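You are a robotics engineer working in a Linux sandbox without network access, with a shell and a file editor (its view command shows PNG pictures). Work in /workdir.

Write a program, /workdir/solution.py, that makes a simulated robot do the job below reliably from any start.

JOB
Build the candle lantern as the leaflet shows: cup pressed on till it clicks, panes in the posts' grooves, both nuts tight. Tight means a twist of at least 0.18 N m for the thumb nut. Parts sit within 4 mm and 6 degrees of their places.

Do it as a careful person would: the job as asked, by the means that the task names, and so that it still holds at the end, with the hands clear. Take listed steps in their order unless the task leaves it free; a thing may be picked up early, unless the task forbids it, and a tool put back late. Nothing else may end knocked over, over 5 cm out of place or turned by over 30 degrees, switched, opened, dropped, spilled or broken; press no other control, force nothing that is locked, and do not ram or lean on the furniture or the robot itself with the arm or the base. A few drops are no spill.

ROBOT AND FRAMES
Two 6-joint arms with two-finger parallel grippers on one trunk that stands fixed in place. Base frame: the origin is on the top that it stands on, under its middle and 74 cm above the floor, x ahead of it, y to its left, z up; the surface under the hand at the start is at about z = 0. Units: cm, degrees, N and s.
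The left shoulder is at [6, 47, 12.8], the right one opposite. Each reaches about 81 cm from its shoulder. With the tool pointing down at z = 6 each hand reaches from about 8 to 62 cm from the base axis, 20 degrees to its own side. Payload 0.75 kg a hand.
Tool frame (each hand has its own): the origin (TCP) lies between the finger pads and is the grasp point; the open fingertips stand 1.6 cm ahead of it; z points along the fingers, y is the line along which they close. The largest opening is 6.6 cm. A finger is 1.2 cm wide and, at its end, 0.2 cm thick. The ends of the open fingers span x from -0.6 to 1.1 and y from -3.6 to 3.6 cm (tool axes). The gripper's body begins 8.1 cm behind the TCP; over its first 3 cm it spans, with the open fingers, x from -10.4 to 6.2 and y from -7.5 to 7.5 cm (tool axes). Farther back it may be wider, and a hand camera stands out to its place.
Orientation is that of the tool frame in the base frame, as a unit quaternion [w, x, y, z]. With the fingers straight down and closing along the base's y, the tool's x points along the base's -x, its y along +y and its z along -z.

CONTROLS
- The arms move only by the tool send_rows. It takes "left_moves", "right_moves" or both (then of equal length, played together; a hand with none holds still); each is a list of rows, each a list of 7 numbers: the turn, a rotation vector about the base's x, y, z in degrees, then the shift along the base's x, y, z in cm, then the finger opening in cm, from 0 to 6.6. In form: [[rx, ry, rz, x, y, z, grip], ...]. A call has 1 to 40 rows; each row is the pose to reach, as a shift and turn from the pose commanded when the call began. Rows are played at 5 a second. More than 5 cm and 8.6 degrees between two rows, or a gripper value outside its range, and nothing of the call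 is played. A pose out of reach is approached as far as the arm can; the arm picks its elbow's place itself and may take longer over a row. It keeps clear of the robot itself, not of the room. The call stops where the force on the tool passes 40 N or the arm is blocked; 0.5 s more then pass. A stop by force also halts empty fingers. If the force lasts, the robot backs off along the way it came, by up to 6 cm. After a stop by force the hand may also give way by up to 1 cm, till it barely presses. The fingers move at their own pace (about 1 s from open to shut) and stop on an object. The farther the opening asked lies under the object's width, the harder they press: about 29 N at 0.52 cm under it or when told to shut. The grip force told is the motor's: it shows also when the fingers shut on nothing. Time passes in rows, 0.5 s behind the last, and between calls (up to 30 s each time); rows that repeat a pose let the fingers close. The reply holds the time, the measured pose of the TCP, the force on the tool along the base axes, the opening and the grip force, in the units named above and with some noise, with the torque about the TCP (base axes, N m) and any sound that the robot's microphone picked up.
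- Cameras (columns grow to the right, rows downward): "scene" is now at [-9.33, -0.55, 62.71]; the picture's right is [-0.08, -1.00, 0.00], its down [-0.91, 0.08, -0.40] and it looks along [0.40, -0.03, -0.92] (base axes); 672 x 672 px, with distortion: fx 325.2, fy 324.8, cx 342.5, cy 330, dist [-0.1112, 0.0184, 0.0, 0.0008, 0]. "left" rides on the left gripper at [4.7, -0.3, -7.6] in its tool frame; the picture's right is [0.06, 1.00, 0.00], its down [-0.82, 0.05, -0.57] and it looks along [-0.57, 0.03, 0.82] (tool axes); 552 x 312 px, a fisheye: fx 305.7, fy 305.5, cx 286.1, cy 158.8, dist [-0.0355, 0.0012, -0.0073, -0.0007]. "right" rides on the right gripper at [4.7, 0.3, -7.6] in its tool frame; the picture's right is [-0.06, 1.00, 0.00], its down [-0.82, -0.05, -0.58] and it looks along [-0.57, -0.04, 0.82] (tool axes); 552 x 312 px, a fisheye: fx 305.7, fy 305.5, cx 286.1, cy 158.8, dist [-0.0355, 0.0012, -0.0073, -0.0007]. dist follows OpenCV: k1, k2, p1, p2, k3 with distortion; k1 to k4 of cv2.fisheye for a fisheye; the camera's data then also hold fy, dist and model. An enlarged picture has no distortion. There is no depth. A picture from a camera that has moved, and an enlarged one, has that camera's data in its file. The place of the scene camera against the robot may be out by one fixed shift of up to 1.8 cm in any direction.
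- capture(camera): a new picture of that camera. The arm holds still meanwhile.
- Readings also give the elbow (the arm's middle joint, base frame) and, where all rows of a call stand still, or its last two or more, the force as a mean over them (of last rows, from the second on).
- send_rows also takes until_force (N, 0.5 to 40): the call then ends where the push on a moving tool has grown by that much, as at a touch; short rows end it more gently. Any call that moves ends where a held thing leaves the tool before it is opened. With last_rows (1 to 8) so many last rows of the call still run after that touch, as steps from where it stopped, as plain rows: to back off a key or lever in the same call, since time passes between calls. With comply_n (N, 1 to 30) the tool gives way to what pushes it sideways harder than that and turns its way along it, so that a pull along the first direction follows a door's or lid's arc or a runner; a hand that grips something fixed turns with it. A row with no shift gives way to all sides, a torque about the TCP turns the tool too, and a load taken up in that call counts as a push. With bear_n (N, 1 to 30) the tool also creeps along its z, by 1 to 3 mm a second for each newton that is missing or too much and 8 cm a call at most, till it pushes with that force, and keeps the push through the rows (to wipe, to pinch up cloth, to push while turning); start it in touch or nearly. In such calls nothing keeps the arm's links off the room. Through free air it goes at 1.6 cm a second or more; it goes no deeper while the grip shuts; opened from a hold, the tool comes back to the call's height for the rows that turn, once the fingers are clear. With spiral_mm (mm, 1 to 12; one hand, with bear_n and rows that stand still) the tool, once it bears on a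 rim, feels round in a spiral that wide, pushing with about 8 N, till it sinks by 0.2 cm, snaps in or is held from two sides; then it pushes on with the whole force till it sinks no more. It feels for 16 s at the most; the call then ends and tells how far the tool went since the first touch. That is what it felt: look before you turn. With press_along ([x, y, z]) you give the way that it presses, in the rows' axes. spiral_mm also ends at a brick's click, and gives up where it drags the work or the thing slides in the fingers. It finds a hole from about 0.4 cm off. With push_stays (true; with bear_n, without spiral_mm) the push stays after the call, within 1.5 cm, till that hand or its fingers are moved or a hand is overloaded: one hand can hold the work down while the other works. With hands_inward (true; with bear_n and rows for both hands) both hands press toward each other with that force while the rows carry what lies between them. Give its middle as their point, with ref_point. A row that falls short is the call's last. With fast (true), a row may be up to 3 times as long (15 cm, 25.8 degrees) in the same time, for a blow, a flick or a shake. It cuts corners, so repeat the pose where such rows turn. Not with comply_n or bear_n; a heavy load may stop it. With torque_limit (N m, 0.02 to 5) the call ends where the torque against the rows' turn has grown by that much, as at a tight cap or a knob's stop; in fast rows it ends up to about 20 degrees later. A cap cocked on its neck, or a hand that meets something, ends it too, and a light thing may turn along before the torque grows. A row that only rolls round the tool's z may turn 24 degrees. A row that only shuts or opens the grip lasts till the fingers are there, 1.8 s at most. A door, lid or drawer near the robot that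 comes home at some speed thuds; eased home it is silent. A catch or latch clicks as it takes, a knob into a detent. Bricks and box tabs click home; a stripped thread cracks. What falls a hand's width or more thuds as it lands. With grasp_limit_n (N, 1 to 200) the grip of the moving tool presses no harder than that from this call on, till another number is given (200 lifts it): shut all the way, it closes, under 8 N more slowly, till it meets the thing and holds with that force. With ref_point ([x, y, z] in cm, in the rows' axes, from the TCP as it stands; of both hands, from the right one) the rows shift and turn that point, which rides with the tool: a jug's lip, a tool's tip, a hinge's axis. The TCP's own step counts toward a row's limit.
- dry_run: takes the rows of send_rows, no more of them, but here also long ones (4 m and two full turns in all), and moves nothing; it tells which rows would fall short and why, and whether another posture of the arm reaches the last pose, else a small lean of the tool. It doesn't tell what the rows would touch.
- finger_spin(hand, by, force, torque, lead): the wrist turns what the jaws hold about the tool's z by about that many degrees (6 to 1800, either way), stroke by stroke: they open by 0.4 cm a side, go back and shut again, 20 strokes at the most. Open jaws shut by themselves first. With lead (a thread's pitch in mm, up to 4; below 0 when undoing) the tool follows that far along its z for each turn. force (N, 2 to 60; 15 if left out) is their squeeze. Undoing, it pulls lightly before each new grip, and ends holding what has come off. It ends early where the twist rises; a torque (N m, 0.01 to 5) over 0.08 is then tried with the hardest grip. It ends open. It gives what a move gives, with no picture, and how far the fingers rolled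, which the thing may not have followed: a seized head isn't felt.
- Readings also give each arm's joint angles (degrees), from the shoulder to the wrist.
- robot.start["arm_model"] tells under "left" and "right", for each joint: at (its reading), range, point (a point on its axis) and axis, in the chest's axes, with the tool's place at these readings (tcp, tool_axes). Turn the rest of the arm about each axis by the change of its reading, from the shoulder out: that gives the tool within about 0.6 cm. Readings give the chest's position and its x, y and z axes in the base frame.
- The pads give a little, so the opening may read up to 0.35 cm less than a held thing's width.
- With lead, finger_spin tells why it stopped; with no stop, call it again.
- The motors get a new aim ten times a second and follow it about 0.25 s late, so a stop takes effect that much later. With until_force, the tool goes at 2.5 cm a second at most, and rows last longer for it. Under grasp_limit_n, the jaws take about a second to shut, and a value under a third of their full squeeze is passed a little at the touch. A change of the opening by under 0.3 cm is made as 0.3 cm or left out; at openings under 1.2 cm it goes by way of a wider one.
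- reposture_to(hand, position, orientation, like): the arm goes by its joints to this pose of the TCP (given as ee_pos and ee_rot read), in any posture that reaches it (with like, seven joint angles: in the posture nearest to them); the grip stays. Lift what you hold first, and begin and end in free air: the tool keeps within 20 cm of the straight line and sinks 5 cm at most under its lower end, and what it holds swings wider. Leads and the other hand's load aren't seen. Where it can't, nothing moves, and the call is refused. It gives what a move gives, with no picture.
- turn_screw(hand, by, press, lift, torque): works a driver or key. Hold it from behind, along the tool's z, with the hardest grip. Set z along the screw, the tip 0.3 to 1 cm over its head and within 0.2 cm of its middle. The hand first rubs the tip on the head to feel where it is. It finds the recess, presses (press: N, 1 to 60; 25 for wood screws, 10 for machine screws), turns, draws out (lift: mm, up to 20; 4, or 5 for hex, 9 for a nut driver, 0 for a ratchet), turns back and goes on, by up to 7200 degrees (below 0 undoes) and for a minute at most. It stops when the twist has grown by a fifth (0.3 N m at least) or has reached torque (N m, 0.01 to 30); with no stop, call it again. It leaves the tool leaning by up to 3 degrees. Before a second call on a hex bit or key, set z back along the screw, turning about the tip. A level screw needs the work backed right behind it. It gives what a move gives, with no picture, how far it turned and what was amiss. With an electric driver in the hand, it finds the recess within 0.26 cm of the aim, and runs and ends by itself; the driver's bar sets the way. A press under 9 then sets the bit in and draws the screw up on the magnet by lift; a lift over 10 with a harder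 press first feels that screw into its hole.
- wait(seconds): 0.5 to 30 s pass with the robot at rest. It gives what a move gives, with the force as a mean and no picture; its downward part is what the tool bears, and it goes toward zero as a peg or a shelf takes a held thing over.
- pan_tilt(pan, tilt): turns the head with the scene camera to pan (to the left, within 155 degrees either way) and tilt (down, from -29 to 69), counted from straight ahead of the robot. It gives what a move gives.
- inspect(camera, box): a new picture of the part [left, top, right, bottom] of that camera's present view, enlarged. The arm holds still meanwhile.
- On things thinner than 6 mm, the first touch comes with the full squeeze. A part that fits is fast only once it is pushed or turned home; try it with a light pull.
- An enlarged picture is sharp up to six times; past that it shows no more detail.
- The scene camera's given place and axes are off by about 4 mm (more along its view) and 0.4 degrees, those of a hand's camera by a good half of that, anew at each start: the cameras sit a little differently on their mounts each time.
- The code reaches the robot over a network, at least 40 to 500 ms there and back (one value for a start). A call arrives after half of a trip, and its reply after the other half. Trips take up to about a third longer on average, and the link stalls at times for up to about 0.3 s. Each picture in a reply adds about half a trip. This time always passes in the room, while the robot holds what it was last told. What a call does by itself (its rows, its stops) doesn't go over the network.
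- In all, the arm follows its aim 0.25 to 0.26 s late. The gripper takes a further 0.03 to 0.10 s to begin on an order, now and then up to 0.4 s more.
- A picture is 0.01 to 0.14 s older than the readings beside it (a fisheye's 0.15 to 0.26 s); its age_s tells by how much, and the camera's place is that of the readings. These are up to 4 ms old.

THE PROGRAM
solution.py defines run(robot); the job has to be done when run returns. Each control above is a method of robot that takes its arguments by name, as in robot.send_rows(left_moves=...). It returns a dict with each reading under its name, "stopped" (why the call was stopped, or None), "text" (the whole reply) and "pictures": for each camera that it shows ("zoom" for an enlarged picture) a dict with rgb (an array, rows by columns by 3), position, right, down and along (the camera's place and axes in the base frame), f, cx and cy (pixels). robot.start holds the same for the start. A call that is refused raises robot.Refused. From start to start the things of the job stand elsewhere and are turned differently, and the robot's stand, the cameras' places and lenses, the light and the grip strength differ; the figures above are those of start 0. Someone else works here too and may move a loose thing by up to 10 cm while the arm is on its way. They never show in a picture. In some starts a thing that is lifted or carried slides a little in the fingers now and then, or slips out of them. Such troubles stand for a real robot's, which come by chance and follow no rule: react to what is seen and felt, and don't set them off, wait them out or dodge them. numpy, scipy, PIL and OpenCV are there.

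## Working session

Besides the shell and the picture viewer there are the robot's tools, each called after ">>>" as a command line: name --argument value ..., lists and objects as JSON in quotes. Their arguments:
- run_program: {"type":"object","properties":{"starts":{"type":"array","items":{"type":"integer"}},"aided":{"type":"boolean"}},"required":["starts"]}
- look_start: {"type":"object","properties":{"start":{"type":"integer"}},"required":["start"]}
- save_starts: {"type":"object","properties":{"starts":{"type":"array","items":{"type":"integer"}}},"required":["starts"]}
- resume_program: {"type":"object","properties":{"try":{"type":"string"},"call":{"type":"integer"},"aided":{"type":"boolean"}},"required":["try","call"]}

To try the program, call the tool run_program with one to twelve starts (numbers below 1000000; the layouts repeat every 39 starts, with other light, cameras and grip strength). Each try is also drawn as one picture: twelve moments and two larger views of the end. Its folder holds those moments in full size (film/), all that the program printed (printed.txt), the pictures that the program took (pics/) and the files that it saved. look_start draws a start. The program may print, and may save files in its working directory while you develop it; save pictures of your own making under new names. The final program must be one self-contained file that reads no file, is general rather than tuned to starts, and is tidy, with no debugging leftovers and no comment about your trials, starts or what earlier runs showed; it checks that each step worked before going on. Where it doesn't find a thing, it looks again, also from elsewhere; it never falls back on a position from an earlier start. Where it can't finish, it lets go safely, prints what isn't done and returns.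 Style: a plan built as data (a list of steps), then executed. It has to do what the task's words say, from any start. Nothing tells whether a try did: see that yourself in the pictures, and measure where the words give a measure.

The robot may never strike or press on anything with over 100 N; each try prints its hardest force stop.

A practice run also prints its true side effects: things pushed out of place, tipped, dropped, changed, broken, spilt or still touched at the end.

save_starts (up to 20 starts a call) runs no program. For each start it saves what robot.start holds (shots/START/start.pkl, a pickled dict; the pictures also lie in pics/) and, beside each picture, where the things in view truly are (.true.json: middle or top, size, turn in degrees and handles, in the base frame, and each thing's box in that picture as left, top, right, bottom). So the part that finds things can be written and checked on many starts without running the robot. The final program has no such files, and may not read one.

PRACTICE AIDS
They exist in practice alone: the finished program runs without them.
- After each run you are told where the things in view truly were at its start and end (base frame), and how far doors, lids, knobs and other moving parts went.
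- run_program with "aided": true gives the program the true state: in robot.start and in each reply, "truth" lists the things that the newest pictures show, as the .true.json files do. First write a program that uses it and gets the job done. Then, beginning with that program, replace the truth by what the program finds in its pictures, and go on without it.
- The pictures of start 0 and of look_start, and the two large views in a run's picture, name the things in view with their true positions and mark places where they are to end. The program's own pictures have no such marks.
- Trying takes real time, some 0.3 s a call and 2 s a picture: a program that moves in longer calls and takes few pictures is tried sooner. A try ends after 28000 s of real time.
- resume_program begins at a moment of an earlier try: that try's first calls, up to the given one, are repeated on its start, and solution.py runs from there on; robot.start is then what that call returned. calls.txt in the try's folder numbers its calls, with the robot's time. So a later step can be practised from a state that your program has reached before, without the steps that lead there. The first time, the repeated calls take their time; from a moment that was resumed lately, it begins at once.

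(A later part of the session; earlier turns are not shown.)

```bash
cd /workdir && cat src/k_move.py src/m_plan.py
```

```text
# ---------------------------------------------------------------- moving parts about

TILTS = (0, 15, -15, 30, -30, 42)
LEANS = (0, 6, -6, 12, -12)
LANTERN = lantern_shape()


class Way:
    """How a part gets somewhere: by which arm, with which pose of the tool on it, and to which pose."""

    def __init__(self, cost, part, arm, grip, goal):
        self.cost, self.part, self.arm, self.grip, self.goal = cost, part, arm, grip, goal


def cheapest(ways):
    return min((way for way in ways if way and way.cost < np.inf), key=lambda way: way.cost, default=None)


class Mover(Workshop):

    def grip_cost(self, space, kind, tool, rise):
        """How awkward it is to have the tool at a part, and to come and go there; infinite where it cannot be."""
        postures = []
        if abs(tool[2, 1]) > 0.12 or apply(tool, space.hand.cloud)[:, 2].min() < 0.1:
            return np.inf
        for frame in (tool, kind.clear_of(tool), shifted(tool, rise * Z)):
            postures.append(space.linkage.solve(frame))
            if postures[-1] is None or abs(postures[-1][5] - postures[0][5]) > 45:
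                return np.inf
        clearance = min(space.clearance(joints, table=False) for joints in postures)
        if clearance < 0.2:
            return np.inf
        return 1 / clearance + (postures[0][5] / 180)**2 + (postures[0][3] / 45)**2

    def way(self, part, goal, rise=2.5, tilts=LEANS):
        """The best way to take a part from where it stands to goal, turned any way that looks the same."""
        kind, ways = part.kind, []
        for arm in self.arms:
            space, costs = self.space(arm, [part, *self.arm_bodies()], opening=kind.opening), {}

            def cost(tool, height):
                key = (np.round(tool, 2) + 0.0).tobytes()
                if key not in costs:
                    costs[key] = self.grip_cost(space, kind, tool, height)
                return costs[key]

            for tilt in tilts:
                for grip in kind.grips(tilt):
                    taking = cost(part.pose @ grip, self.lift_for(part)) + (tilt / 20)**2
                    for turn in np.arange(0, 360, kind.period) if taking < np.inf else ():
                        turned = goal @ flat(0, 0, turn)
                        ways.append(Way(taking + cost(turned @ grip, rise), part, arm, grip, turned))
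                if cheapest(way for way in ways if way.arm is arm):
                    break
        return cheapest(ways)

    def takes(self, arm, part, frame, site):
        """Whether an arm could take a part at this pose from straight above, with the lantern built at a site."""
        space = self.space(arm, [part, *self.arm_bodies(), *self.family(self.base)],
                           [Body("lantern", LANTERN, site)], opening=part.kind.opening)
        return any(self.grip_cost(space, part.kind, frame @ grip, 2.5) < 1.5 for grip in part.kind.grips(0))

    def gets_at(self, part, also=()):
        """Whether some hand can take a part where it stands, also among further things."""
        spaces = [self.space(arm, [part, *self.arm_bodies()], also, opening=part.kind.opening) for arm in self.arms]
        return any(self.grip_cost(space, part.kind, part.pose @ grip, 2.5) < np.inf
                   for tilt in TILTS for space in spaces for grip in part.kind.grips(tilt))

    def lift_for(self, part):
        return 2.5 if part.parent is None else 3.5

    # ------------------------------------------------------------ taking and letting go

    def spot(self, arm, part, shift):
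        """Look with an arm's camera at a part that stands on the table or in a rack."""
        if part.parent is None:
            bodies, loose = self.family(part), [on_table(part, shift, 4 * shift)]
        else:
            bodies, loose = [part, part.parent], [Loose(part, 0.05, 1.0), on_table(part.parent, shift / 2, shift)]
        view = self.sight.view(arm)
        if not self.sight.measure(arm, [view], bodies, loose):
            raise Trouble(f"the {part.name} is not where it was")
        if part.kind is CORNER_POST and self.sight.find_grooves(view, part):
            raise Trouble("the post's grooves face another way")

    def hover(self, arm, tools):
        """Go to the first of these poses that is in reach and clear of things."""
        self.park(self.other(arm))
        space = self.space(arm)
        postures = [arm.linkage.solve(tool, Linkage.STRETCH + 0.4) for tool in tools]
        self.go(arm, next((joints for joints in postures if space.clearance(joints) > 0.5), postures[-1]))

    def pick(self, way):
        part, arm, grip = way.part, way.arm, way.grip
        kind, rig = part.kind, self.rig
        arm.opening = kind.opening
        self.hover(arm, [kind.clear_of(part.pose @ grip, spare) for spare in (4.5, 3.0, 1.8, 0.8)])
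        self.spot(arm, part, 0.6)
        rig.slide(arm, kind.clear_of(part.pose @ grip, 0.5))
        rig.settle(arm, kind.clear_of(part.pose @ grip, 0.5), within=0.15)
        self.spot(arm, part, 0.15)
        tool = part.pose @ grip
        rig.slide(arm, tool @ pose(-0.8 * Z), 1.0)
        if rig.creep(arm, tool, step=0.4, way=tool[:3, 2]) > 0.4:
            raise Trouble(f"the fingers do not get round the {part.name}")
        rig.settle(arm, tool, within=0.1)
        rig.grip([arm], 0.0)
        if not kind.width * 0.7 - 0.12 < arm.width < kind.width + 0.3:
            raise Trouble(f"the fingers missed the {part.name}")
        lift, held_at = self.lift_for(part), pose(kind.point)
        slack = offset(inv(arm.hand.pose) @ part.pose @ grip @ held_at, held_at) * [1, 0, 1, 0, 1, 0]
        part.grip, part.home = grip, (part.parent, part.local)
        part.parent, arm.held = arm.hand, part
        part.local = moved(held_at, slack) @ inv(held_at) @ inv(grip)
        rig.slide(arm, shifted(arm.hand.pose, lift * Z), 0.8)

    def in_hand(self, arm, slack=1.0):
        """The held part, as loose as the fingers leave it."""
        part = arm.held
        pivot = apply(inv(part.local), part.kind.point)
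        return Loose(part, np.array([0.15, 0.04, 0.15]) * slack, np.array([0.4, 1.5, 0.4]) * slack, pivot,
                     arm.hand.pose[:3, :3])

    def sunk(self, part):
        """How far a held part has slid down from where it was gripped."""
        return (apply(inv(part.local), part.kind.point) - apply(part.grip, part.kind.point))[2]

    def look_in_hand(self, arm):
        """Find how the held part lies in the fingers, where it may have slid down or swung."""
        part, ranked = arm.held, []
        points, first, pivot = outline_points([part]), part.local, pose(part.kind.point)
        views = [self.sight.view(arm), self.sight.view(None, np.r_[points, points - part.kind.overlap * Z])]
        drops = np.arange(0, part.kind.overlap, 0.9) - self.sunk(part)
        for swing in (0, 9, -9, 18, -18):
            for drop in drops:
                part.local = moved(pivot, np.r_[0, 0, 0, swing * Y]) @ inv(pivot) @ first @ pose(-drop * Z)
                fit = Fit(views, [part], [self.in_hand(arm, 2.5)], self.sight.screens()).search(600, 2)
                ranked.append((fit.quality(), drop, part.local))
            quality, drop, part.local = max(ranked, key=lambda item: item[0])
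            drops = (drop, drop + 1.2, drop - 1.2)
            if quality > 0.66:
                break
        log('INHAND', part.name, 'sunk %.2f' % self.sunk(part), offset(part.local, first), round(quality, 2), len(ranked))
        if quality < 0.4:
            part.local = first
            raise Trouble(f"the {part.name} is not to be seen in the fingers")

    def bring(self, arm, goal):
        """Take the held part near a goal, with room under it in case it slides, and look how it lies."""
        part, sag = arm.held, arm.held.kind.overlap - self.sunk(arm.held) - 0.8
        self.park(self.other(arm))
        inward = unit((arm.linkage.shoulder - goal[:3, 3]) * [1, 1, 0])
        for room in (max(sag, 0.0), 0.0):
            space = self.space(arm, sag=room)
            postures = (arm.linkage.solve(shifted(goal, aside * inward + rise * Z) @ inv(part.local))
                        for aside in range(0, 21, 4) for rise in (room + 1.0, room / 2, 0.0))
            try:
                route = space.route(next(joints for joints in postures if space.clearance(joints) > 1.2))
            except (Trouble, StopIteration):
                continue
            self.rig.travel({arm: route}, 3.5)
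            break
        self.look_in_hand(arm)

    def lower(self, arm, goal):
        """Bring the held part down at goal till it rests there."""
        part = arm.held

        def tool(height):
            return shifted(goal, height * Z) @ inv(part.local)

        self.bring(arm, shifted(goal, 3.5 * Z))
        self.hover(arm, [tool(3.5), tool(2.5)])
        self.rig.creep(arm, tool(0.8), part.local[:3, 3], 1.0)
        self.rig.creep(arm, tool(-1.0), part.local[:3, 3], 0.25)

    def release(self, arm, parent=None):
        part = arm.held
        part.attach(parent)
        arm.held = None
        self.rig.grip([arm], part.kind.opening)
        self.rig.slide(arm, part.kind.clear_of(arm.hand.pose), 1.0)

    def put_down(self, arm, goal):
        part = arm.held
        self.lower(arm, goal)
        self.release(arm)
        part.pose = shifted(goal, (part.place - goal[:3, 3]) * [1, 1, 0])
        self.spot(arm, part, 0.4)

    def grip_anew(self, arm):
        """Stand the held part on the table, and slide the eased fingers back to where they had gripped it."""
        part, rig, space = arm.held, self.rig, self.space(arm, [arm.held])
        spots = (spot @ part.kind.resting(np.eye(3)) for spot in self.free_spots(part, arm))
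        spot = next((spot for spot in spots if all(self.grip_cost(space, part.kind, spot @ grip, 3.5) < 3
                                                   for grip in (part.grip, inv(part.local)))), None)
        if spot is None:
            raise Trouble(f"there is no room to grip the {part.name} anew")
        self.lower(arm, spot)
        tool = part.pose @ part.grip
        rig.grip([arm], 0.0, grasp_limit_n=1.5)
        try:
            rig.creep(arm, tool, step=0.4)
        finally:
            rig.grip([arm], 0.0, grasp_limit_n=200)
        part.local = inv(part.grip)
        rig.slide(arm, shifted(arm.hand.pose, 2.5 * Z), 0.8)

    # ------------------------------------------------------------ making room

    def free_spots(self, part, arm, keep_out=()):
        """Poses on the table where a part is in nobody's way and within an arm's easy reach, nearest first."""
        middle = 0.44 * self.other(self.glazier()).pedestal.place + 0.56 * self.glazier().pedestal.place + 10 * X
        places = np.mgrid[8:52:2.0, -50:50:2.0, 0:1].reshape(3, -1).T
        reach = arm.linkage.stretch(places + (part.kind.height + 4) * Z)
        easy = (reach < 57.5) & (length((places - arm.linkage.shoulder)[:, :2]) > 24)
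        crowding = (17 + part.shape.bounds[1][0] / 1.5 - length(places - middle)).clip(0)
        costs = length(places - part.place) + 8 * crowding + 3 * (reach - 53).clip(0)
        others = [(thing.shape.block_around if isinstance(thing, Part) else thing.shape, thing.pose)
                  for thing in self.things if thing not in (part, *self.arm_bodies())]
        others += [(BASE.shape.block_around, frame) for frame in keep_out]
        for place in places[easy][np.argsort(costs[easy])]:
            for turn in [0] if part.kind.round else (0, 45, 90, 135):
                frame = flat(*place[:2], yaw_of(part.pose) + turn)
                if self.sight.over_table(place, 8) and all(gap(part.shape.block_around, frame, *other) > 2.9
                                                           for other in others):
                    yield frame

    def shift(self, part, arm, keep_out=()):
        """Move a part to a free spot at which an arm can take it; keep_out are poses that the base will pass."""
        ways, tried = [], []
        for goal in self.free_spots(part, arm, keep_out):
            if (all(length(goal[:3, 3] - place) > 3.5 for place in tried)
                    and self.takes(arm, part, goal, keep_out[-1] if keep_out else self.base.pose)):
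                tried.append(goal[:3, 3])
                ways.append(self.way(part, goal, tilts=TILTS))
                if len(tried) == 20 or (cheapest(ways) and cheapest(ways).cost < 2 + len(tried) / 3):
                    break
        way = cheapest(ways)
        if not way:
            raise Trouble(f"there is no way to move the {part.name}")
        log('SHIFT', part.name, way.arm.side, round(way.cost, 1), part.place[:2].round(), way.goal[:2, 3])
        self.pick(way)
        self.put_down(way.arm, way.goal)

    def tipping_grips(self, space, part, frame, lean, after):
        """The grips on a part at a pose that suit a turn from one lean to another, each with its cost."""
        tilts = [side * ((lean + after) / 2 + more) for more in (0, 14, -14) for side in (1, -1)]
        for tool in (frame @ grip for tilt in tilts for grip in part.kind.grips(tilt)):
            if abs(tool[2, 1]) < 0.1:
                tool = shifted(tool, np.clip(0.2 - apply(tool, space.hand.cloud)[:, 2].min(), 0, 0.7) * Z)
                cost = self.grip_cost(space, part.kind, tool, 2.5) + 1 + tool[2, 2]
                if cost < np.inf:
                    yield cost, inv(frame) @ tool

    def tippings(self, arm, part, lean, after):
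        """Ways for an arm to take a part that lies at a lean, and to put it down at another."""
        space = self.space(arm, [part, *self.arm_bodies()], opening=part.kind.opening)
        spots = list(islice(self.free_spots(part, arm), 0, 100, 20))
        grips = sorted(self.tipping_grips(space, part, part.pose, lean, after), key=lambda item: item[0])
        for (taking, grip), turn in product(grips[:6], {lean - after, after - lean}):
            axes = part.pose[:3, :3] @ rot(turn * grip[:3, 1])
            if abs(lean_of(axes) - after) < 5 and axes[2] @ grip[:3, 2] < -0.4:
                for spot, yaw in product(spots, range(0, 360, 45)):
                    goal = flat(*spot[:2, 3], yaw) @ part.kind.resting(axes)
                    cost = taking + self.grip_cost(space, part.kind, goal @ grip, 3.5)
                    if after and cost < 6:
                        onward = self.tipping_grips(space, part, goal, after, part.kind.next_lean(after))
                        cost += next(onward, [6])[0]
                    yield Way(cost + 6 * (after == lean) + 6 * (cost >= 6), part, arm, grip, goal)

    def stand_up(self, part):
        """Right a fallen part: it is gripped aslant and put down slanting the other way, if need be after a turn."""
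        for _ in range(4):
            lean = min(part.kind.leans, key=lambda lean: abs(lean - lean_of(part.pose)))
            way = cheapest(way for arm in self.arms for after in (part.kind.next_lean(lean), lean)
                           for way in self.tippings(arm, part, lean, after))
            if not way:
                break
            log('STAND', part.name, way.arm.side, round(way.cost, 1), lean, lean_of(way.goal).round(), part.place, way.goal[:3, 3])
            self.pick(way)
            self.put_down(way.arm, way.goal)
            if not part.fallen():
                return
        raise Trouble(f"there is no way to stand the {part.name} up")

    def put_back(self, arm):
        parent, local = arm.held.home
        self.lower(arm, local if parent is None else parent.pose @ local)
        self.release(arm, parent)

    # ------------------------------------------------------------ moving the base

    def look_at_base(self, arm):
        views = [self.sight.view(None, outline_points([self.base]))] + ([self.sight.view(arm)] if arm else [])
        if not self.sight.measure(arm, views, self.family(self.base), [on_table(self.base, 0.4, 1.5)]):
            raise Trouble("the base is not where it should be")

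    def carry_base(self, carry):
        rig, base = self.rig, self.base
        for arm in self.arms:
            arm.opening = 3.0
            self.go(arm, arm.linkage.solve(carry.tool(arm, base.pose) @ pose(-5.5 * Z)))
            self.look_at_base(arm)
        for arm in self.arms:
            self.look_at_base(arm)
            rig.slide(arm, carry.tool(arm, base.pose))
            rig.settle(arm, carry.tool(arm, base.pose), within=0.1)
        rig.grip(self.arms, 0.0)
        if any(abs(arm.width - 0.5) > 0.3 for arm in self.arms):
            raise Trouble("the fingers missed a rod")
        poses, paths = carry.poses, {}
        for arm in self.arms:
            slack = inv(carry.tool(arm, poses[0])) @ arm.hand.pose
            paths[arm] = [arm.linkage.solve(carry.tool(arm, frame) @ slack, 60) for frame in poses[1:]]
            if any(joints is None for joints in paths[arm]):
                raise Trouble(f"the {arm.side} hand does not reach")
        for leg, stride, end in ((slice(1), 0.5, 1), (slice(1, -1), 1.2, -2), (slice(-1, None), 0.4, -1)):
            rig.travel({arm: path[leg] for arm, path in paths.items()}, stride)
            base.pose = poses[end]
        rig.travel({arm: path[-1:] for arm, path in paths.items()})
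        rig.grip(self.arms, 3.0)
        rig.travel({arm: [arm.linkage.solve(arm.hand.pose @ pose(-5.5 * Z))] for arm in self.arms}, 1.0)
        self.look_at_base(None)


class Carry:
    """A way for both hands to carry the base, each by the top of a rod, to another site."""

    HOLDS = sorted(product((0, -25, 25), (35, 22, 52, 68)), key=lambda hold: abs(hold[0]) / 2 + abs(hold[1] - 35))

    def __init__(self, shop, site, side, turn, lift, turning):
        self.shop, self.site, self.turn, self.lift = shop, site, turn, lift
        self.sides, self.holds = dict(zip(shop.arms, (side, -side))), {}
        start, (early, late) = shop.base.pose, turning
        shift = site[:3, 3] - start[:3, 3]
        shares = np.linspace(0, 1, int(length(shift) / 2.5 + abs(turn) / 10) + 2)
        high = [moved(start, np.r_[shift * share + lift * Z, turn * np.clip((share - early) / (late - early), 0, 1) * Z])
                for share in shares]
        self.poses = [start, *high, shifted(high[-1], -lift * Z)]

    @classmethod
    def options(cls, shop, site):
        """The left hand takes the rod that ends up on its side."""
        turns = [(side, yaw_of(site) % 180 - 90 - wrap(yaw_of(shop.base.pose) - 90 * side)) for side in (1, -1)]
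        for lift, (side, turn), turning in product((1.5, 3.5, 6.0), sorted(turns, key=lambda item: abs(item[1])),
                                                   ((0, 1), (0.5, 1), (0, 0.5))):
            if abs(turn) < 130:
                yield cls(shop, site, side, turn, lift, turning)

    def tool(self, arm, base_pose, hold=None):
        """The tool at its rod; a hold is the fingers' heading against the arm's own, and their tilt."""
        place, (heading, tilt) = apply(base_pose, (self.sides[arm] * ROD, 0, ROD_TOP - 1.5)), hold or self.holds[arm]
        return pose(place, hand_down(bearing_of(arm, place) + heading, tilt)) @ pose((-PAD, 0, -0.2))

    def in_the_way(self):
        """The things that the base would come too near."""
        shop, found = self.shop, []
        for thing in shop.things:
            if thing not in shop.arm_bodies() and not thing.rides_on(shop.base):
                gaps = [gap(BASE.shape, frame, thing.shape, thing.pose) for frame in self.poses]
                if gaps[-1] < 1.3 or min(gaps[2:-1]) < min(1.2, gaps[1] - 0.05):
                    found.append(thing)
        return found

    def tracks(self, arm, without):
        """The holds that an arm can keep all the way, each with the poses of its tool."""
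        shop, load, ends = self.shop, self.shop.family(self.shop.base), [self.poses[0], self.poses[-1]]
        space = shop.space(arm, [*load, *without, *shop.arm_bodies()], opening=3.0)
        for hold in self.HOLDS:
            tools = ([self.tool(arm, frame, hold) @ pose(-5.5 * Z) for frame in ends]
                     + [self.tool(arm, frame, hold) for frame in self.poses])
            if (all(arm.linkage.allowed(arm.linkage.joints_told(tool, 57.5), 8) for tool in tools)
                    and all(gap(space.hand, tool, part.shape, frame @ part.local) > 0.5
                            for frame, tool in zip(ends + self.poses, tools) for part in load[1:])
                    and all(space.clearance(arm.linkage.solve(tool)) > 1.0 for tool in tools)):
                yield hold, tools

    def find_holds(self, without):
        """Choose holds with which the hands keep clear of each other; gives whether there are any."""
        hand, (left, right) = hand_shape(3.0), self.shop.arms
        for (one, tools), (other, others) in product(*[islice(self.tracks(arm, without), 5) for arm in (left, right)]):
            if all(gap(hand, a, hand, b) > 1.5 for a, b in zip(tools, others)):
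                self.holds = {left: one, right: other}
                return True
        return False


# ---------------------------------------------------------------- the plan

def make_plan():
    """The steps, each a name, a method of the builder and its arguments, in the leaflet's order."""
    top, deck = BOARD + POST, BOARD + POST + FRAME
    cup = Seat("cup", CUP, flat(0, 0, 0, BOARD), [0.7])
    candle = Seat("candle", CANDLE, flat(0, 0, 0, BOARD + 1.4), [2.0])
    posts = [Seat(f"post {k + 1}", CORNER_POST, flat(a * SOCKET, b * SOCKET, 180 + 90 * k, BOARD), [TENON])
             for k, (a, b) in enumerate(CORNERS)]
    panes = [Seat(f"pane {k + 1}", GLASS, flat(0, 0, 90 * k) @ flat(0, SOCKET, 0, BOARD), [POST + TENON, POST],
                  [(posts[k], (0.7, 0, POST)), (posts[(k + 1) % 4], (0, 0.7, POST))]) for k in range(4)]
    frame = Seat("top frame", TOP_FRAME, flat(0, 0, 0, top), [ROD_TOP - top, TENON])
    hood = Seat("hood", HOOD, flat(0, 0, 0, deck - 0.8), [0.8], [(frame, 3 * X), (frame, -3 * X)])
    strap = Seat("strap", STRAP, flat(0, 0, 0, deck), [ROD_TOP - deck])
    nuts = [Seat(f"nut {k + 1}", NUT, flat(x, 0, 0, deck + FOOT), [ROD_TOP - deck - FOOT], thread=1.0)
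            for k, x in enumerate((ROD, -ROD))]
    lower, upper = [cup, candle, *posts], [*panes, frame, hood, strap, *nuts]
    return [
        ("clear the view", Builder.wake),
        ("find the parts", Builder.survey),
        ("learn the arms' errors", Builder.calibrate),
        ("find the hidden parts", Builder.search),
        ("press the cup on", Builder.install, [cup], lower),
        ("put the candle in", Builder.install, [candle], lower),
        ("make room round the base", Builder.make_room),
        *[(f"put post {k + 1} in", Builder.install, posts, lower) for k in range(4)],
        *[(f"slide pane {k + 1} in", Builder.install, panes, upper) for k in range(4)],
        ("put the top frame on", Builder.install, [frame], upper),
        ("put the hood in", Builder.install, [hood], upper),
        ("put the strap on", Builder.install, [strap], upper),
        *[(f"set nut {k + 1} on its rod", Builder.install, nuts, upper) for k in range(2)],
        # A nut tightened alone would lever the frame off the posts, so both are run down first.
        *[(f"run nut {k + 1} down", Builder.run_down, nuts[k]) for k in range(2)],
        ("tighten the nuts", Builder.tighten, nuts[::-1]),
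        ("check the lantern", Builder.finish, lower + upper),
    ]


def carry_out(builder, step, tries=7):
    """Do a step, regrouping after each trouble; gives whether it is done."""
    name, action, *arguments = step
    for attempt in range(tries):
        try:
            if attempt:
                builder.regroup(afresh=attempt % 3 == 0)
            action(builder, *arguments)
            return True
        except (Trouble, builder.rig.robot.Refused) as trouble:
            print(f"{name}: {trouble}")
    return False


def run(robot):
    builder, plan = Builder(robot), make_plan()
    for number, step in enumerate(plan):
        if not carry_out(builder, step):
            carry_out(builder, ("let go", Builder.give_up), 2)
            print("not done:", "; ".join(name for name, *_ in plan[number:]))
            return
    print("the lantern is built")
```

```bash
cd /workdir && cat src/a_geom.py src/c_parts.py src/f_arm.py
```

```text
from functools import cache, cached_property
from itertools import islice, pairwise, product

import cv2
import numpy as np
from scipy.spatial.transform import Rotation

X, Y, Z = np.eye(3)


# ---------------------------------------------------------------- geometry (cm, degrees)

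def rot(vector):
    """Rotation matrix of a rotation vector in degrees."""
    return cv2.Rodrigues(np.radians(np.asarray(vector, float)))[0]


def turn_of(matrix):
    """Rotation vector, in degrees, of a rotation matrix or a pose."""
    return Rotation.from_matrix(matrix[:3, :3]).as_rotvec(degrees=True)


def pose(place=(0, 0, 0), axes=np.eye(3)):
    result = np.eye(4)
    result[:3, :3], result[:3, 3] = axes, place
    return result


def flat(x, y, yaw=0.0, z=0.0):
    """Pose of an upright thing."""
    return pose((x, y, z), rot(yaw * Z))


def inv(frame):
    return pose(-frame[:3, :3].T @ frame[:3, 3], frame[:3, :3].T)


def apply(frame, points):
    return np.asarray(points, float) @ frame[:3, :3].T + frame[:3, 3]


def shifted(frame, shift):
    return pose(frame[:3, 3] + shift, frame[:3, :3])


def yaw_of(frame):
    return np.degrees(np.arctan2(frame[1, 0], frame[0, 0]))


def lean_of(frame):
    return np.degrees(np.arccos(np.clip(frame[2, 2], -1, 1)))


def wrap(angle, period=360.0):
    return (angle + period / 2) % period - period / 2


def length(vector):
    return np.linalg.norm(vector, axis=-1)


def unit(vector):
    return vector / np.maximum(length(vector), 1e-9)[..., None]


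def offset(goal, frame):
    """Shift and turn, in the world's axes, that take frame to goal."""
    return np.r_[goal[:3, 3] - frame[:3, 3], turn_of(goal[:3, :3] @ frame[:3, :3].T)]


def moved(frame, step):
    """Inverse of offset."""
    return pose(frame[:3, 3] + step[:3], rot(step[3:]) @ frame[:3, :3])


def hand_down(heading, tilt=0.0):
    """Tool axes: fingers down, camera looking along heading, fingertips swung that way by tilt."""
    return rot(heading * Z) @ rot(-tilt * Y) @ np.diag([-1.0, 1.0, -1.0])


# ---------------------------------------------------------------- the kit's parts (origin: middle of the foot)

BOARD = 2.2       # thickness of the base
SOCKET = 4.8      # the posts' sockets, from the base's middle
ROD = 8.5         # the rods, from the base's middle
ROD_TOP = 19.0
POST = 13.0       # a post between its shoulders
TENON = 1.5
PANE = 12.9
FRAME = 1.6
FOOT = 0.28       # thickness of the strap's feet
PITCH = 0.1       # of the rods' thread
CORNERS = ((1, 1), (-1, 1), (-1, -1), (1, -1))


def base_shape():
    shape = Shape().box(10, 6.8, 0, BOARD, weights=(0.3, 0.5, 1))
    for a, b in CORNERS:
        shape.loop(oblong(0.54, 0.54, BOARD, a * SOCKET, b * SOCKET), weight=1.5)
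    for x in (-ROD, ROD):
        shape.round(0.29, BOARD + 0.3, ROD_TOP - 0.05, x, sides=12, weights=(0, 0.6, 1))
        shape.round(0.59, BOARD, BOARD + 0.3, x, sides=6, weights=(0.3, 0, 1))
    return shape.round(0.38, BOARD, BOARD + 0.7, sides=12)


def frame_shape():
    shape = Shape().box(10, 6.8, 0, FRAME, weights=(0.3, 0.5, 1), solid=False)
    for side in (-1, 1):
        shape.box(3.5, 6.8, 0, FRAME, x=6.5 * side, weights=(0, 0, 0))
        shape.box(3.2, 1.9, 0, FRAME, y=4.9 * side, weights=(0, 0, 0))
        shape.loop(ring(0.4, FRAME, side * ROD, sides=12), weight=1.5)
    for a, b in CORNERS:
        shape.loop(oblong(0.59, 0.59, FRAME, a * SOCKET, b * SOCKET), weight=1.5)
    return shape.loop(oblong(3.0, 3.0, FRAME))


def post_shape(grooves=True):
    """A post; its grooves are in the faces that look along +x and +y."""
    shape = Shape().box(1.09, 1.09, 0, POST)
    for shoulder, way in ((POST, 1), (0, -1)):
        neck = shoulder + way * (TENON - 0.15)
        shape.box(0.5, 0.5, shoulder, neck, weights=(0.5, 1, 1))
        shape.block(oblong(0.5, 0.5, neck), oblong(0.35, 0.35, shoulder + way * TENON), weights=(0, 0, 0.7))
    if grooves:
        for out, across in ((X, Y), (Y, X)):
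            for side in (-0.25, 0.25):
                lip = 1.09 * out + side * across
                shape.line(lip, lip + POST * Z, out, weight=0.7)
                shape.line(lip + POST * Z, 0.5 * out + side * across + POST * Z, Z)
    return shape


def pane_shape():
    shape = Shape().box(4.15, 0.16, 0, PANE)
    shape.clear = True
    return shape


def cup_shape():
    shape = Shape().round(2.8, 0, 0.25, sides=32, weights=(0.4, 0, 1))
    shape.round(0.9, 0.25, 1.25, weights=(0, 0.5, 0)).round(1.41, 1.25, 3.4, weights=(0.4, 1, 1))
    return shape.loop(ring(1.13, 3.4))


def candle_shape():
    shape = Shape().round(1.05, 0.2, 6.7).round(0.08, 7.0, 7.77, sides=10, weights=(0, 0.3, 1))
    return shape.block(ring(1.05, 6.7), ring(0.75, 7.0), weights=(0, 0, 0.3))


def hood_shape():
    shape = Shape().box(2.85, 2.85, 0, 0.8, weights=(0, 0, 0)).box(3.9, 3.9, 0.8, 1.1, weights=(0.5, 0, 1))
    shape.block(oblong(3.9, 3.9, 1.1), oblong(1.4, 1.4, 3.22), weights=(0, 1, 1))
    shape.round(1.29, 3.22, 5.0, weights=(0.3, 0.7, 0))
    return shape.block(ring(1.62, 5.0), ring(0.1, 5.6), weights=(1, 0, 0))


def strap_shape():
    shape = Shape()
    for side in (-1, 1):
        shape.box(2.27, 1.1, 0, FOOT, side * 7.43, weights=(0.5, 0, 1))
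        shape.loop(ring(0.41, FOOT, side * ROD, sides=12))
    half = np.array([(5.31, 0.25), (5.13, 4.5), (3.96, 6.5), (1.81, 7.48)])
    arch = np.r_[half, half[::-1] * [-1, 1]]
    for start, end in zip(arch, arch[1:]):
        out = unit(end - start)[::-1] * [0.115, -0.115]
        side = np.array([start - out, start + out, end + out, end - out])
        shape.block(np.insert(side, 1, -0.9, 1), np.insert(side, 1, 0.9, 1), weights=(0.7, 0, 0.7))
    return shape


def nut_shape():
    shape = Shape().round(0.75, 0, 0.5, sides=12, weights=(0.4, 0.2, 0)).round(1.28, 0.5, 1.6, weights=(0.7, 1, 1))
    return shape.loop(ring(0.34, 1.6, sides=12), weight=2)


def rack_shape(half_x, half_y, height):
    return Shape().box(half_x, half_y, 0, height, weights=(0.3, 0.5, 1))


def lantern_shape():
    """The room that the finished lantern takes."""
    return Shape().box(10, 6.8, 0, ROD_TOP, weights=(0, 0, 0)).box(5.4, 3.9, ROD_TOP, 24.5, weights=(0, 0, 0))


def leaflet_shape():
    return Shape().block(oblong(0.6, 21.3, 0, 0.4), oblong(0.6, 21.3, 26, 14.9), weights=(0, 0, 0))


def finger_outline():
    """The edges of the open fingers that their own camera sees."""
    shape = Shape()
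    for side in (-1, 1):
        near, far = np.array([0.86, 3.3 * side, 1.58]), np.array([-0.15, 3.3 * side, 1.58])
        shape.line(near, far, -Z, weight=2).line(far, far + [-0.67, 0, -4], -Z)
        shape.line(near + 0.05 * side * Y, near + [0.425, 1.45 * side, -2.5], -Z)
    return shape


@cache
def hand_shape(opening):
    """The gripper's solids in its tool frame."""
    shape, none = Shape(), (0, 0, 0)
    for side in (-1, 1):
        inner = side * opening / 2
        shape.block(oblong(0.58, 0.13, 1.62, 0.35, inner + side * 0.1),
                    oblong(1.9, 1.2, -4.6, 0.55, inner + side * 1.17), weights=none)
        shape.box(2.2, 1.0, -8.1, -4.6, 0.3, inner + side * 1.45, weights=none)
    shape.box(2.6, 7.5, -10.8, -8.1, weights=none).box(3.0, 2.6, -21, -10.8, weights=none)
    return shape.box(3.9, 2.4, -13.5, -8.1, -6.5, weights=none).box(1.5, 1.3, -10.6, -8.1, 4.7, weights=none)


def limb_shape(half, span):
    return Shape().box(half, half, -half, span + half, weights=(0, 0, 0))


def pedestal_shape():
    shape = Shape().round(11.0, 0, 1.2, sides=8, weights=(0, 0, 0)).round(7.5, 0, 14, sides=8, weights=(0, 0, 0))
    return shape.box(7, 6, 0, 7, x=-13, weights=(0, 0, 0))


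def mast_shape(head):
    shape = Shape().round(5.7, 0, 2.5, sides=12, weights=(0, 0, 0))
    return shape.block(oblong(3, 3, 0), oblong(3, 3, head[2] - 8, head[0] - 3, head[1]), weights=(0, 0, 0))


WIDE = 6.6  # the hand's largest opening
PAD = 0.25  # the middle of the finger pads, along the tool's x


class Kind:
    """A kind of part: its shape, the turn that leaves it looking the same, and how it is gripped."""

    def __init__(self, name, shape, period, width=0.0, points=(), every=15, depth=0.0, tint="warm", falls=(), stock=()):
        self.name, self.shape, self.period, self.width, self.depth = name, shape, period, width, depth
        self.tint, self.stock = tint, stock  # of a rack: the kind and the pose of each part in it
        self.leans = (0, *falls)             # of its axis as it stands, and as it may lie after a fall
        self.points = np.array(points, float)
        self.holds = list(product(self.points, range(0, 360, every)))
        self.round = period == 15
        self.opening = min(width + (2.0 if width > 1 else 0.95), WIDE)
        self.height = shape.cloud[:, 2].max()
        self.point = np.array([PAD, 0, depth])  # where the hand holds it, in the tool's frame
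        self.overlap = self.height - points[0][2] - depth + 1.6 if points else 0.0  # of the fingers and the part

    def grips(self, tilt):
        """Poses of the tool in the part's frame."""
        return [pose(point, hand_down(heading, tilt)) @ pose(-self.point) for point, heading in self.holds]

    def resting(self, axes):
        """Its pose at the origin when it rests on the table, turned that way."""
        return pose(-(self.shape.cloud @ axes[2]).min() * Z, axes)

    def next_lean(self, lean):
        """The lean that a fallen part is turned to: upright, or on its side if it is upside down."""
        return self.leans[-2] if lean == 180 else 0

    def clear_of(self, tool, spare=0.8):
        """The tool drawn back from a grip until the fingertips are off the part."""
        return tool @ pose(-(self.overlap + spare) * Z)


BASE = Kind("base", base_shape(), 180)
CUP = Kind("cup", cup_shape(), 15, 2.82, [(0, 0, 2.4)], depth=0.5, falls=(114, 180))
CANDLE = Kind("candle", candle_shape(), 15, 2.1, [(0, 0, 5.6)], depth=0.3, falls=(90,))
CORNER_POST = Kind("post", post_shape(), 360, 2.18, [(0, 0, 11.3)], 90)
GLASS = Kind("pane", pane_shape(), 180, 0.3, [(0, 0, 10.0)], 180)
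TOP_FRAME = Kind("frame", frame_shape(), 180, 3.8, [(0, 4.9, 0.9), (0, -4.9, 0.9)], 180, 0.95)
HOOD = Kind("hood", hood_shape(), 90, 3.24, [(0, 0, 4.6)], depth=0.4, falls=(120,))
STRAP = Kind("strap", strap_shape(), 180, 1.8, [(0, 0, 7.5)], 180, 0.3, "black")
NUT = Kind("nut", nut_shape(), 15, 2.54, [(0, 0, 1.1)], depth=0.95, falls=(41, 90, 180))
POST_RACK = Kind("post rack", rack_shape(2.17, 11.0, 2.0), 180,
                 stock=[(CORNER_POST, flat(0, 5.6 * k - 8.4, z=2.0)) for k in range(4)])
PANE_RACK = Kind("pane rack", rack_shape(5.2, 10.0, 2.73), 180, tint="glassy",
                 stock=[(GLASS, flat(0, 5.0 * k - 7.5, z=0.5)) for k in range(4)])
LARGE = (TOP_FRAME, BASE, POST_RACK, PANE_RACK)
SMALL = (HOOD, STRAP, CUP, CANDLE, NUT, NUT)


class Part(Body):
    def __init__(self, kind, frame=np.eye(4), parent=None):
        super().__init__(kind.name, kind.shape, frame, parent)
        self.kind = kind
        self.grip, self.home = None, None  # how it was last taken, and from where (parent and pose on it)

    def fallen(self):
        return lean_of(self.pose) > 30


# ---------------------------------------------------------------- moving the arms

class Trouble(Exception):
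    """A step did not go as it should; it may be tried again."""


class Play:
    """The dead bands of an arm's joints: how far an aim must lead its joint before friction lets it go."""

    HALF = np.array([0.17, 0.8, 0.38, 0.18, 0.26, 0.15])
    SCATTER = np.array([0.06, 0.15, 0.15, 0.08, 0.13, 0.1])

    def __init__(self):
        self.bands = np.c_[np.zeros(6), self.HALF]  # middle and half width
        self.doubt = np.array([np.diag([1.0, 0.1]) * half**2 for half in self.HALF])

    def lead(self, way):
        return self.bands[:, 0] + way * self.bands[:, 1]

    def learn(self, way, short, travel):
        """Take in how far the joints, last moving that way, have stopped short."""
        growth = np.c_[self.SCATTER**2 * (0.15 + travel / 2), self.HALF**2 * travel / 2000]
        doubt = self.doubt + growth[:, None] * np.eye(2)
        row = np.c_[np.ones(6), way]
        spread = np.einsum("jab,jb->ja", doubt, row)
        gain = np.abs(way)[:, None] * spread / (np.sum(spread * row, 1) + self.SCATTER**2)[:, None]
        self.bands = self.bands + gain * short[:, None]
        self.bands[:, 1] = self.bands[:, 1].clip(0.3 * self.HALF, 2 * self.HALF)
        self.doubt = doubt - gain[:, :, None] * spread[:, None]


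class Arm:
    """One arm: where it is, what it was told, and what it holds."""

    def __init__(self, start, side):
        self.side, self.linkage, self.play = side, Linkage(start, side), Play()
        self.hand = Body(side + " hand")
        self.limbs = [Body(side + " limb", limb_shape(3.2, span)) for span in self.linkage.lengths[:2]]
        self.pedestal = Body(side + " pedestal", pedestal_shape(), flat(*self.linkage.shoulder[:2]))
        self.note(start)
        self.mount = inv(self.linkage.told(self.joints)) @ camera_pose(start["pictures"][side])
        self.camera = Body(side + " camera", None, self.mount, self.hand)
        self.aim, self.way = self.joints, np.zeros(6)
        self.opening, self.held = WIDE, None

    def note(self, reply):
        self.width = reply[self.side + "_grip_width"]
        self.force = np.array(reply[self.side + "_ft_force"])
        self.moment = np.array(reply[self.side + "_moment"])
        self.hand.shape = hand_shape(round(self.width, 1))
        self.stand(self.linkage.read(reply, self.side))

    def stand(self, joints):
        self.joints = joints
        self.hand.pose = self.linkage.real(joints)
        for limb, frame in zip(self.limbs, self.linkage.limb_poses(joints)):
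            limb.pose = frame

    def aims(self, path):
        """Aims that lead the joints along a path: they go to the middle of the joints' play, then ahead of the joints."""
        at, aims = self.joints, []
        self.way = np.zeros(6)
        for joints in (at, *path):
            self.way, at = (self.way + (joints - at) / 0.06).clip(-1, 1), joints
            aims.append(joints + self.play.lead(self.way))
        return aims

    def rows(self, aims, openings=None):
        origin = self.linkage.told(self.aim)
        return [[*np.roll(offset(self.linkage.told(aim), origin), 3).tolist(), opening]
                for aim, opening in zip(aims, openings or [self.opening] * len(aims))]

    def line(self, goal, start=None):
        """Joint angles along the straight way to goal, or None where a part of it is out of reach."""
        start = self.hand.pose if start is None else start
        step = offset(goal, start)
        count = int(max(length(step[:3]) / 1.5, length(step[3:]) / 5)) + 1
        path = [self.linkage.solve(moved(start, step * k / count), self.linkage.STRETCH + 0.5)
                for k in range(1, count + 1)]
        return None if any(joints is None for joints in path) else path


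def spread(paths, stride):
    """Paths that are played together ({arm: postures}) in steps of stride cm at most, without their starts."""
    dense = {arm: [] for arm in paths}
    for legs in zip(*map(pairwise, paths.values())):
        count = max(arm.linkage.rows_for(*leg, stride) for arm, leg in zip(paths, legs))
        for arm, leg in zip(paths, legs):
            dense[arm] += list(np.linspace(*leg, count + 1)[1:])
    return dense


class Rig:
    """The robot's controls, with both arms kept track of."""

    def __init__(self, robot):
        self.robot = robot
        self.left, self.right = self.arms = [Arm(robot.start, side) for side in ("left", "right")]
        self.heard = ""

    def note(self, reply):
        for arm in self.arms:
            arm.note(reply)
        self.heard += "".join(line for line in reply["text"].splitlines() if line.startswith("heard"))
        return reply

    def send(self, aims, openings=None, **options):
        """Give the arms their aims ({arm: joint angles}), one a row."""
        moves = {arm.side + "_moves": arm.rows(path, openings) for arm, path in aims.items()}
        reply = self.note(self.robot.send_rows(**moves, **options))
        for arm, path in aims.items():
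            arm.aim = path[-1]
            if reply["stopped"] or "out of reach" in reply["text"]:
                arm.aim, arm.way = arm.joints, np.zeros(6)
        return reply["stopped"]

    def drive(self, paths, stride=3.0, **options):
        """Lead arms together along their paths, at about stride cm a row; gives why they stopped, if they did."""
        paths = spread({arm: [arm.joints, *path] for arm, path in paths.items()}, stride)
        total = max(map(len, paths.values()))
        for first in range(0, total, 28):
            legs = {arm: [arm.joints, *path[first:first + 28]] for arm, path in paths.items()}
            aims = spread({arm: [arm.aim, *arm.aims(leg[1:])] for arm, leg in legs.items()}, 4.1)
            rest = 2 * (first + 28 >= total)
            stopped = self.send({arm: path + path[-1:] * rest for arm, path in aims.items()}, **options)
            if stopped:
                return stopped
            for arm, leg in legs.items():
                arm.play.learn(arm.way, leg[-1] - arm.joints, length(leg[-1] - leg[0]))
        return None

    def travel(self, paths, stride=3.0):
        if self.drive(paths, stride):
            raise Trouble("a move was cut short")

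    def grip(self, arms, opening, **options):
        for arm in arms:
            arm.opening = opening
        self.drive({arm: [arm.joints] for arm in arms}, **options)

    def ease(self, arm):
        """Take the aims to the middle of the joints' play, so that the arm neither pushes nor drifts when shaken."""
        self.drive({arm: [arm.joints]})

    def roll(self, arm, moves, **options):
        """Roll the tool and work the fingers, and leave the other joints be; moves are (turn, opening), one a row."""
        turns, openings = zip(*moves)
        arm.opening = openings[-1]
        return self.send({arm: [arm.aim + turn * np.eye(6)[5] for turn in np.cumsum(turns)]}, openings, **options)

    def push(self, arm, joints, force):
        """From a posture in touch with something, push straight down on it with about a force."""
        torques = -np.degrees(arm.linkage.jacobian(joints)[2]) * force / 100
        aim = joints + arm.play.lead(torques.clip(-1, 1)) + torques / Linkage.STIFFNESS
        return self.send({arm: spread({arm: [arm.aim, aim]}, 0.5)[arm] + [aim] * 3})

    def slide(self, arm, goal, stride=1.5):
        """Take the tool straight to goal."""
        path = arm.line(goal)
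        if path is None:
            raise Trouble(f"the {arm.side} hand does not reach")
        self.travel({arm: path}, stride)

    def nudge(self, arm, goal, point, shift):
        """Shift a point of the tool, and take back a part of the tool's turn from goal."""
        at = arm.hand.pose @ pose(point)
        turn = offset(goal, at)[3:]
        roll = (turn @ at[:3, 2]) * at[:3, 2]
        turn = turn * (length(turn - roll) > 0.5) + roll * (length(turn - roll) <= 0.5) * (length(roll) > 0.12)
        self.slide(arm, moved(at, np.r_[shift, 0.6 * turn]) @ pose(-np.asarray(point)))

    def settle(self, arm, goal, point=(0, 0, 0), within=0.08, tries=6):
        """Correct until a point of the tool is where it belongs at goal."""
        for _ in range(tries):
            miss = apply(goal, point) - apply(arm.hand.pose, point)
            if length(miss * [1, 1, 0.4]) < within:
                break
            self.nudge(arm, goal, point, miss)

    def creep(self, arm, goal, point=(0, 0, 0), step=0.3, push=7.0, way=-Z):
        """Go along way to goal in small steps, or till the resistance has grown by push; gives the way left."""
        free, bands, stalls = [], arm.play.bands, 0
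        while True:
            before = apply(arm.hand.pose, point)
            miss = apply(goal, point) - before
            left = miss @ way
            if stalls > push / 3 or (stalls and free and -arm.force @ way > np.median(free) + push):
                arm.play.bands = bands
                return left
            if left < 0.1:
                return left
            ahead = np.clip(left, 0.15, step)
            self.nudge(arm, goal, point, (stalls == 0) * 0.8 * (miss - left * way) + ahead * way)
            if (apply(arm.hand.pose, point) - before) @ way > 0.45 * ahead:
                free.append(-arm.force @ way)
                bands, stalls = arm.play.bands, 0
            else:
                stalls += 1
```

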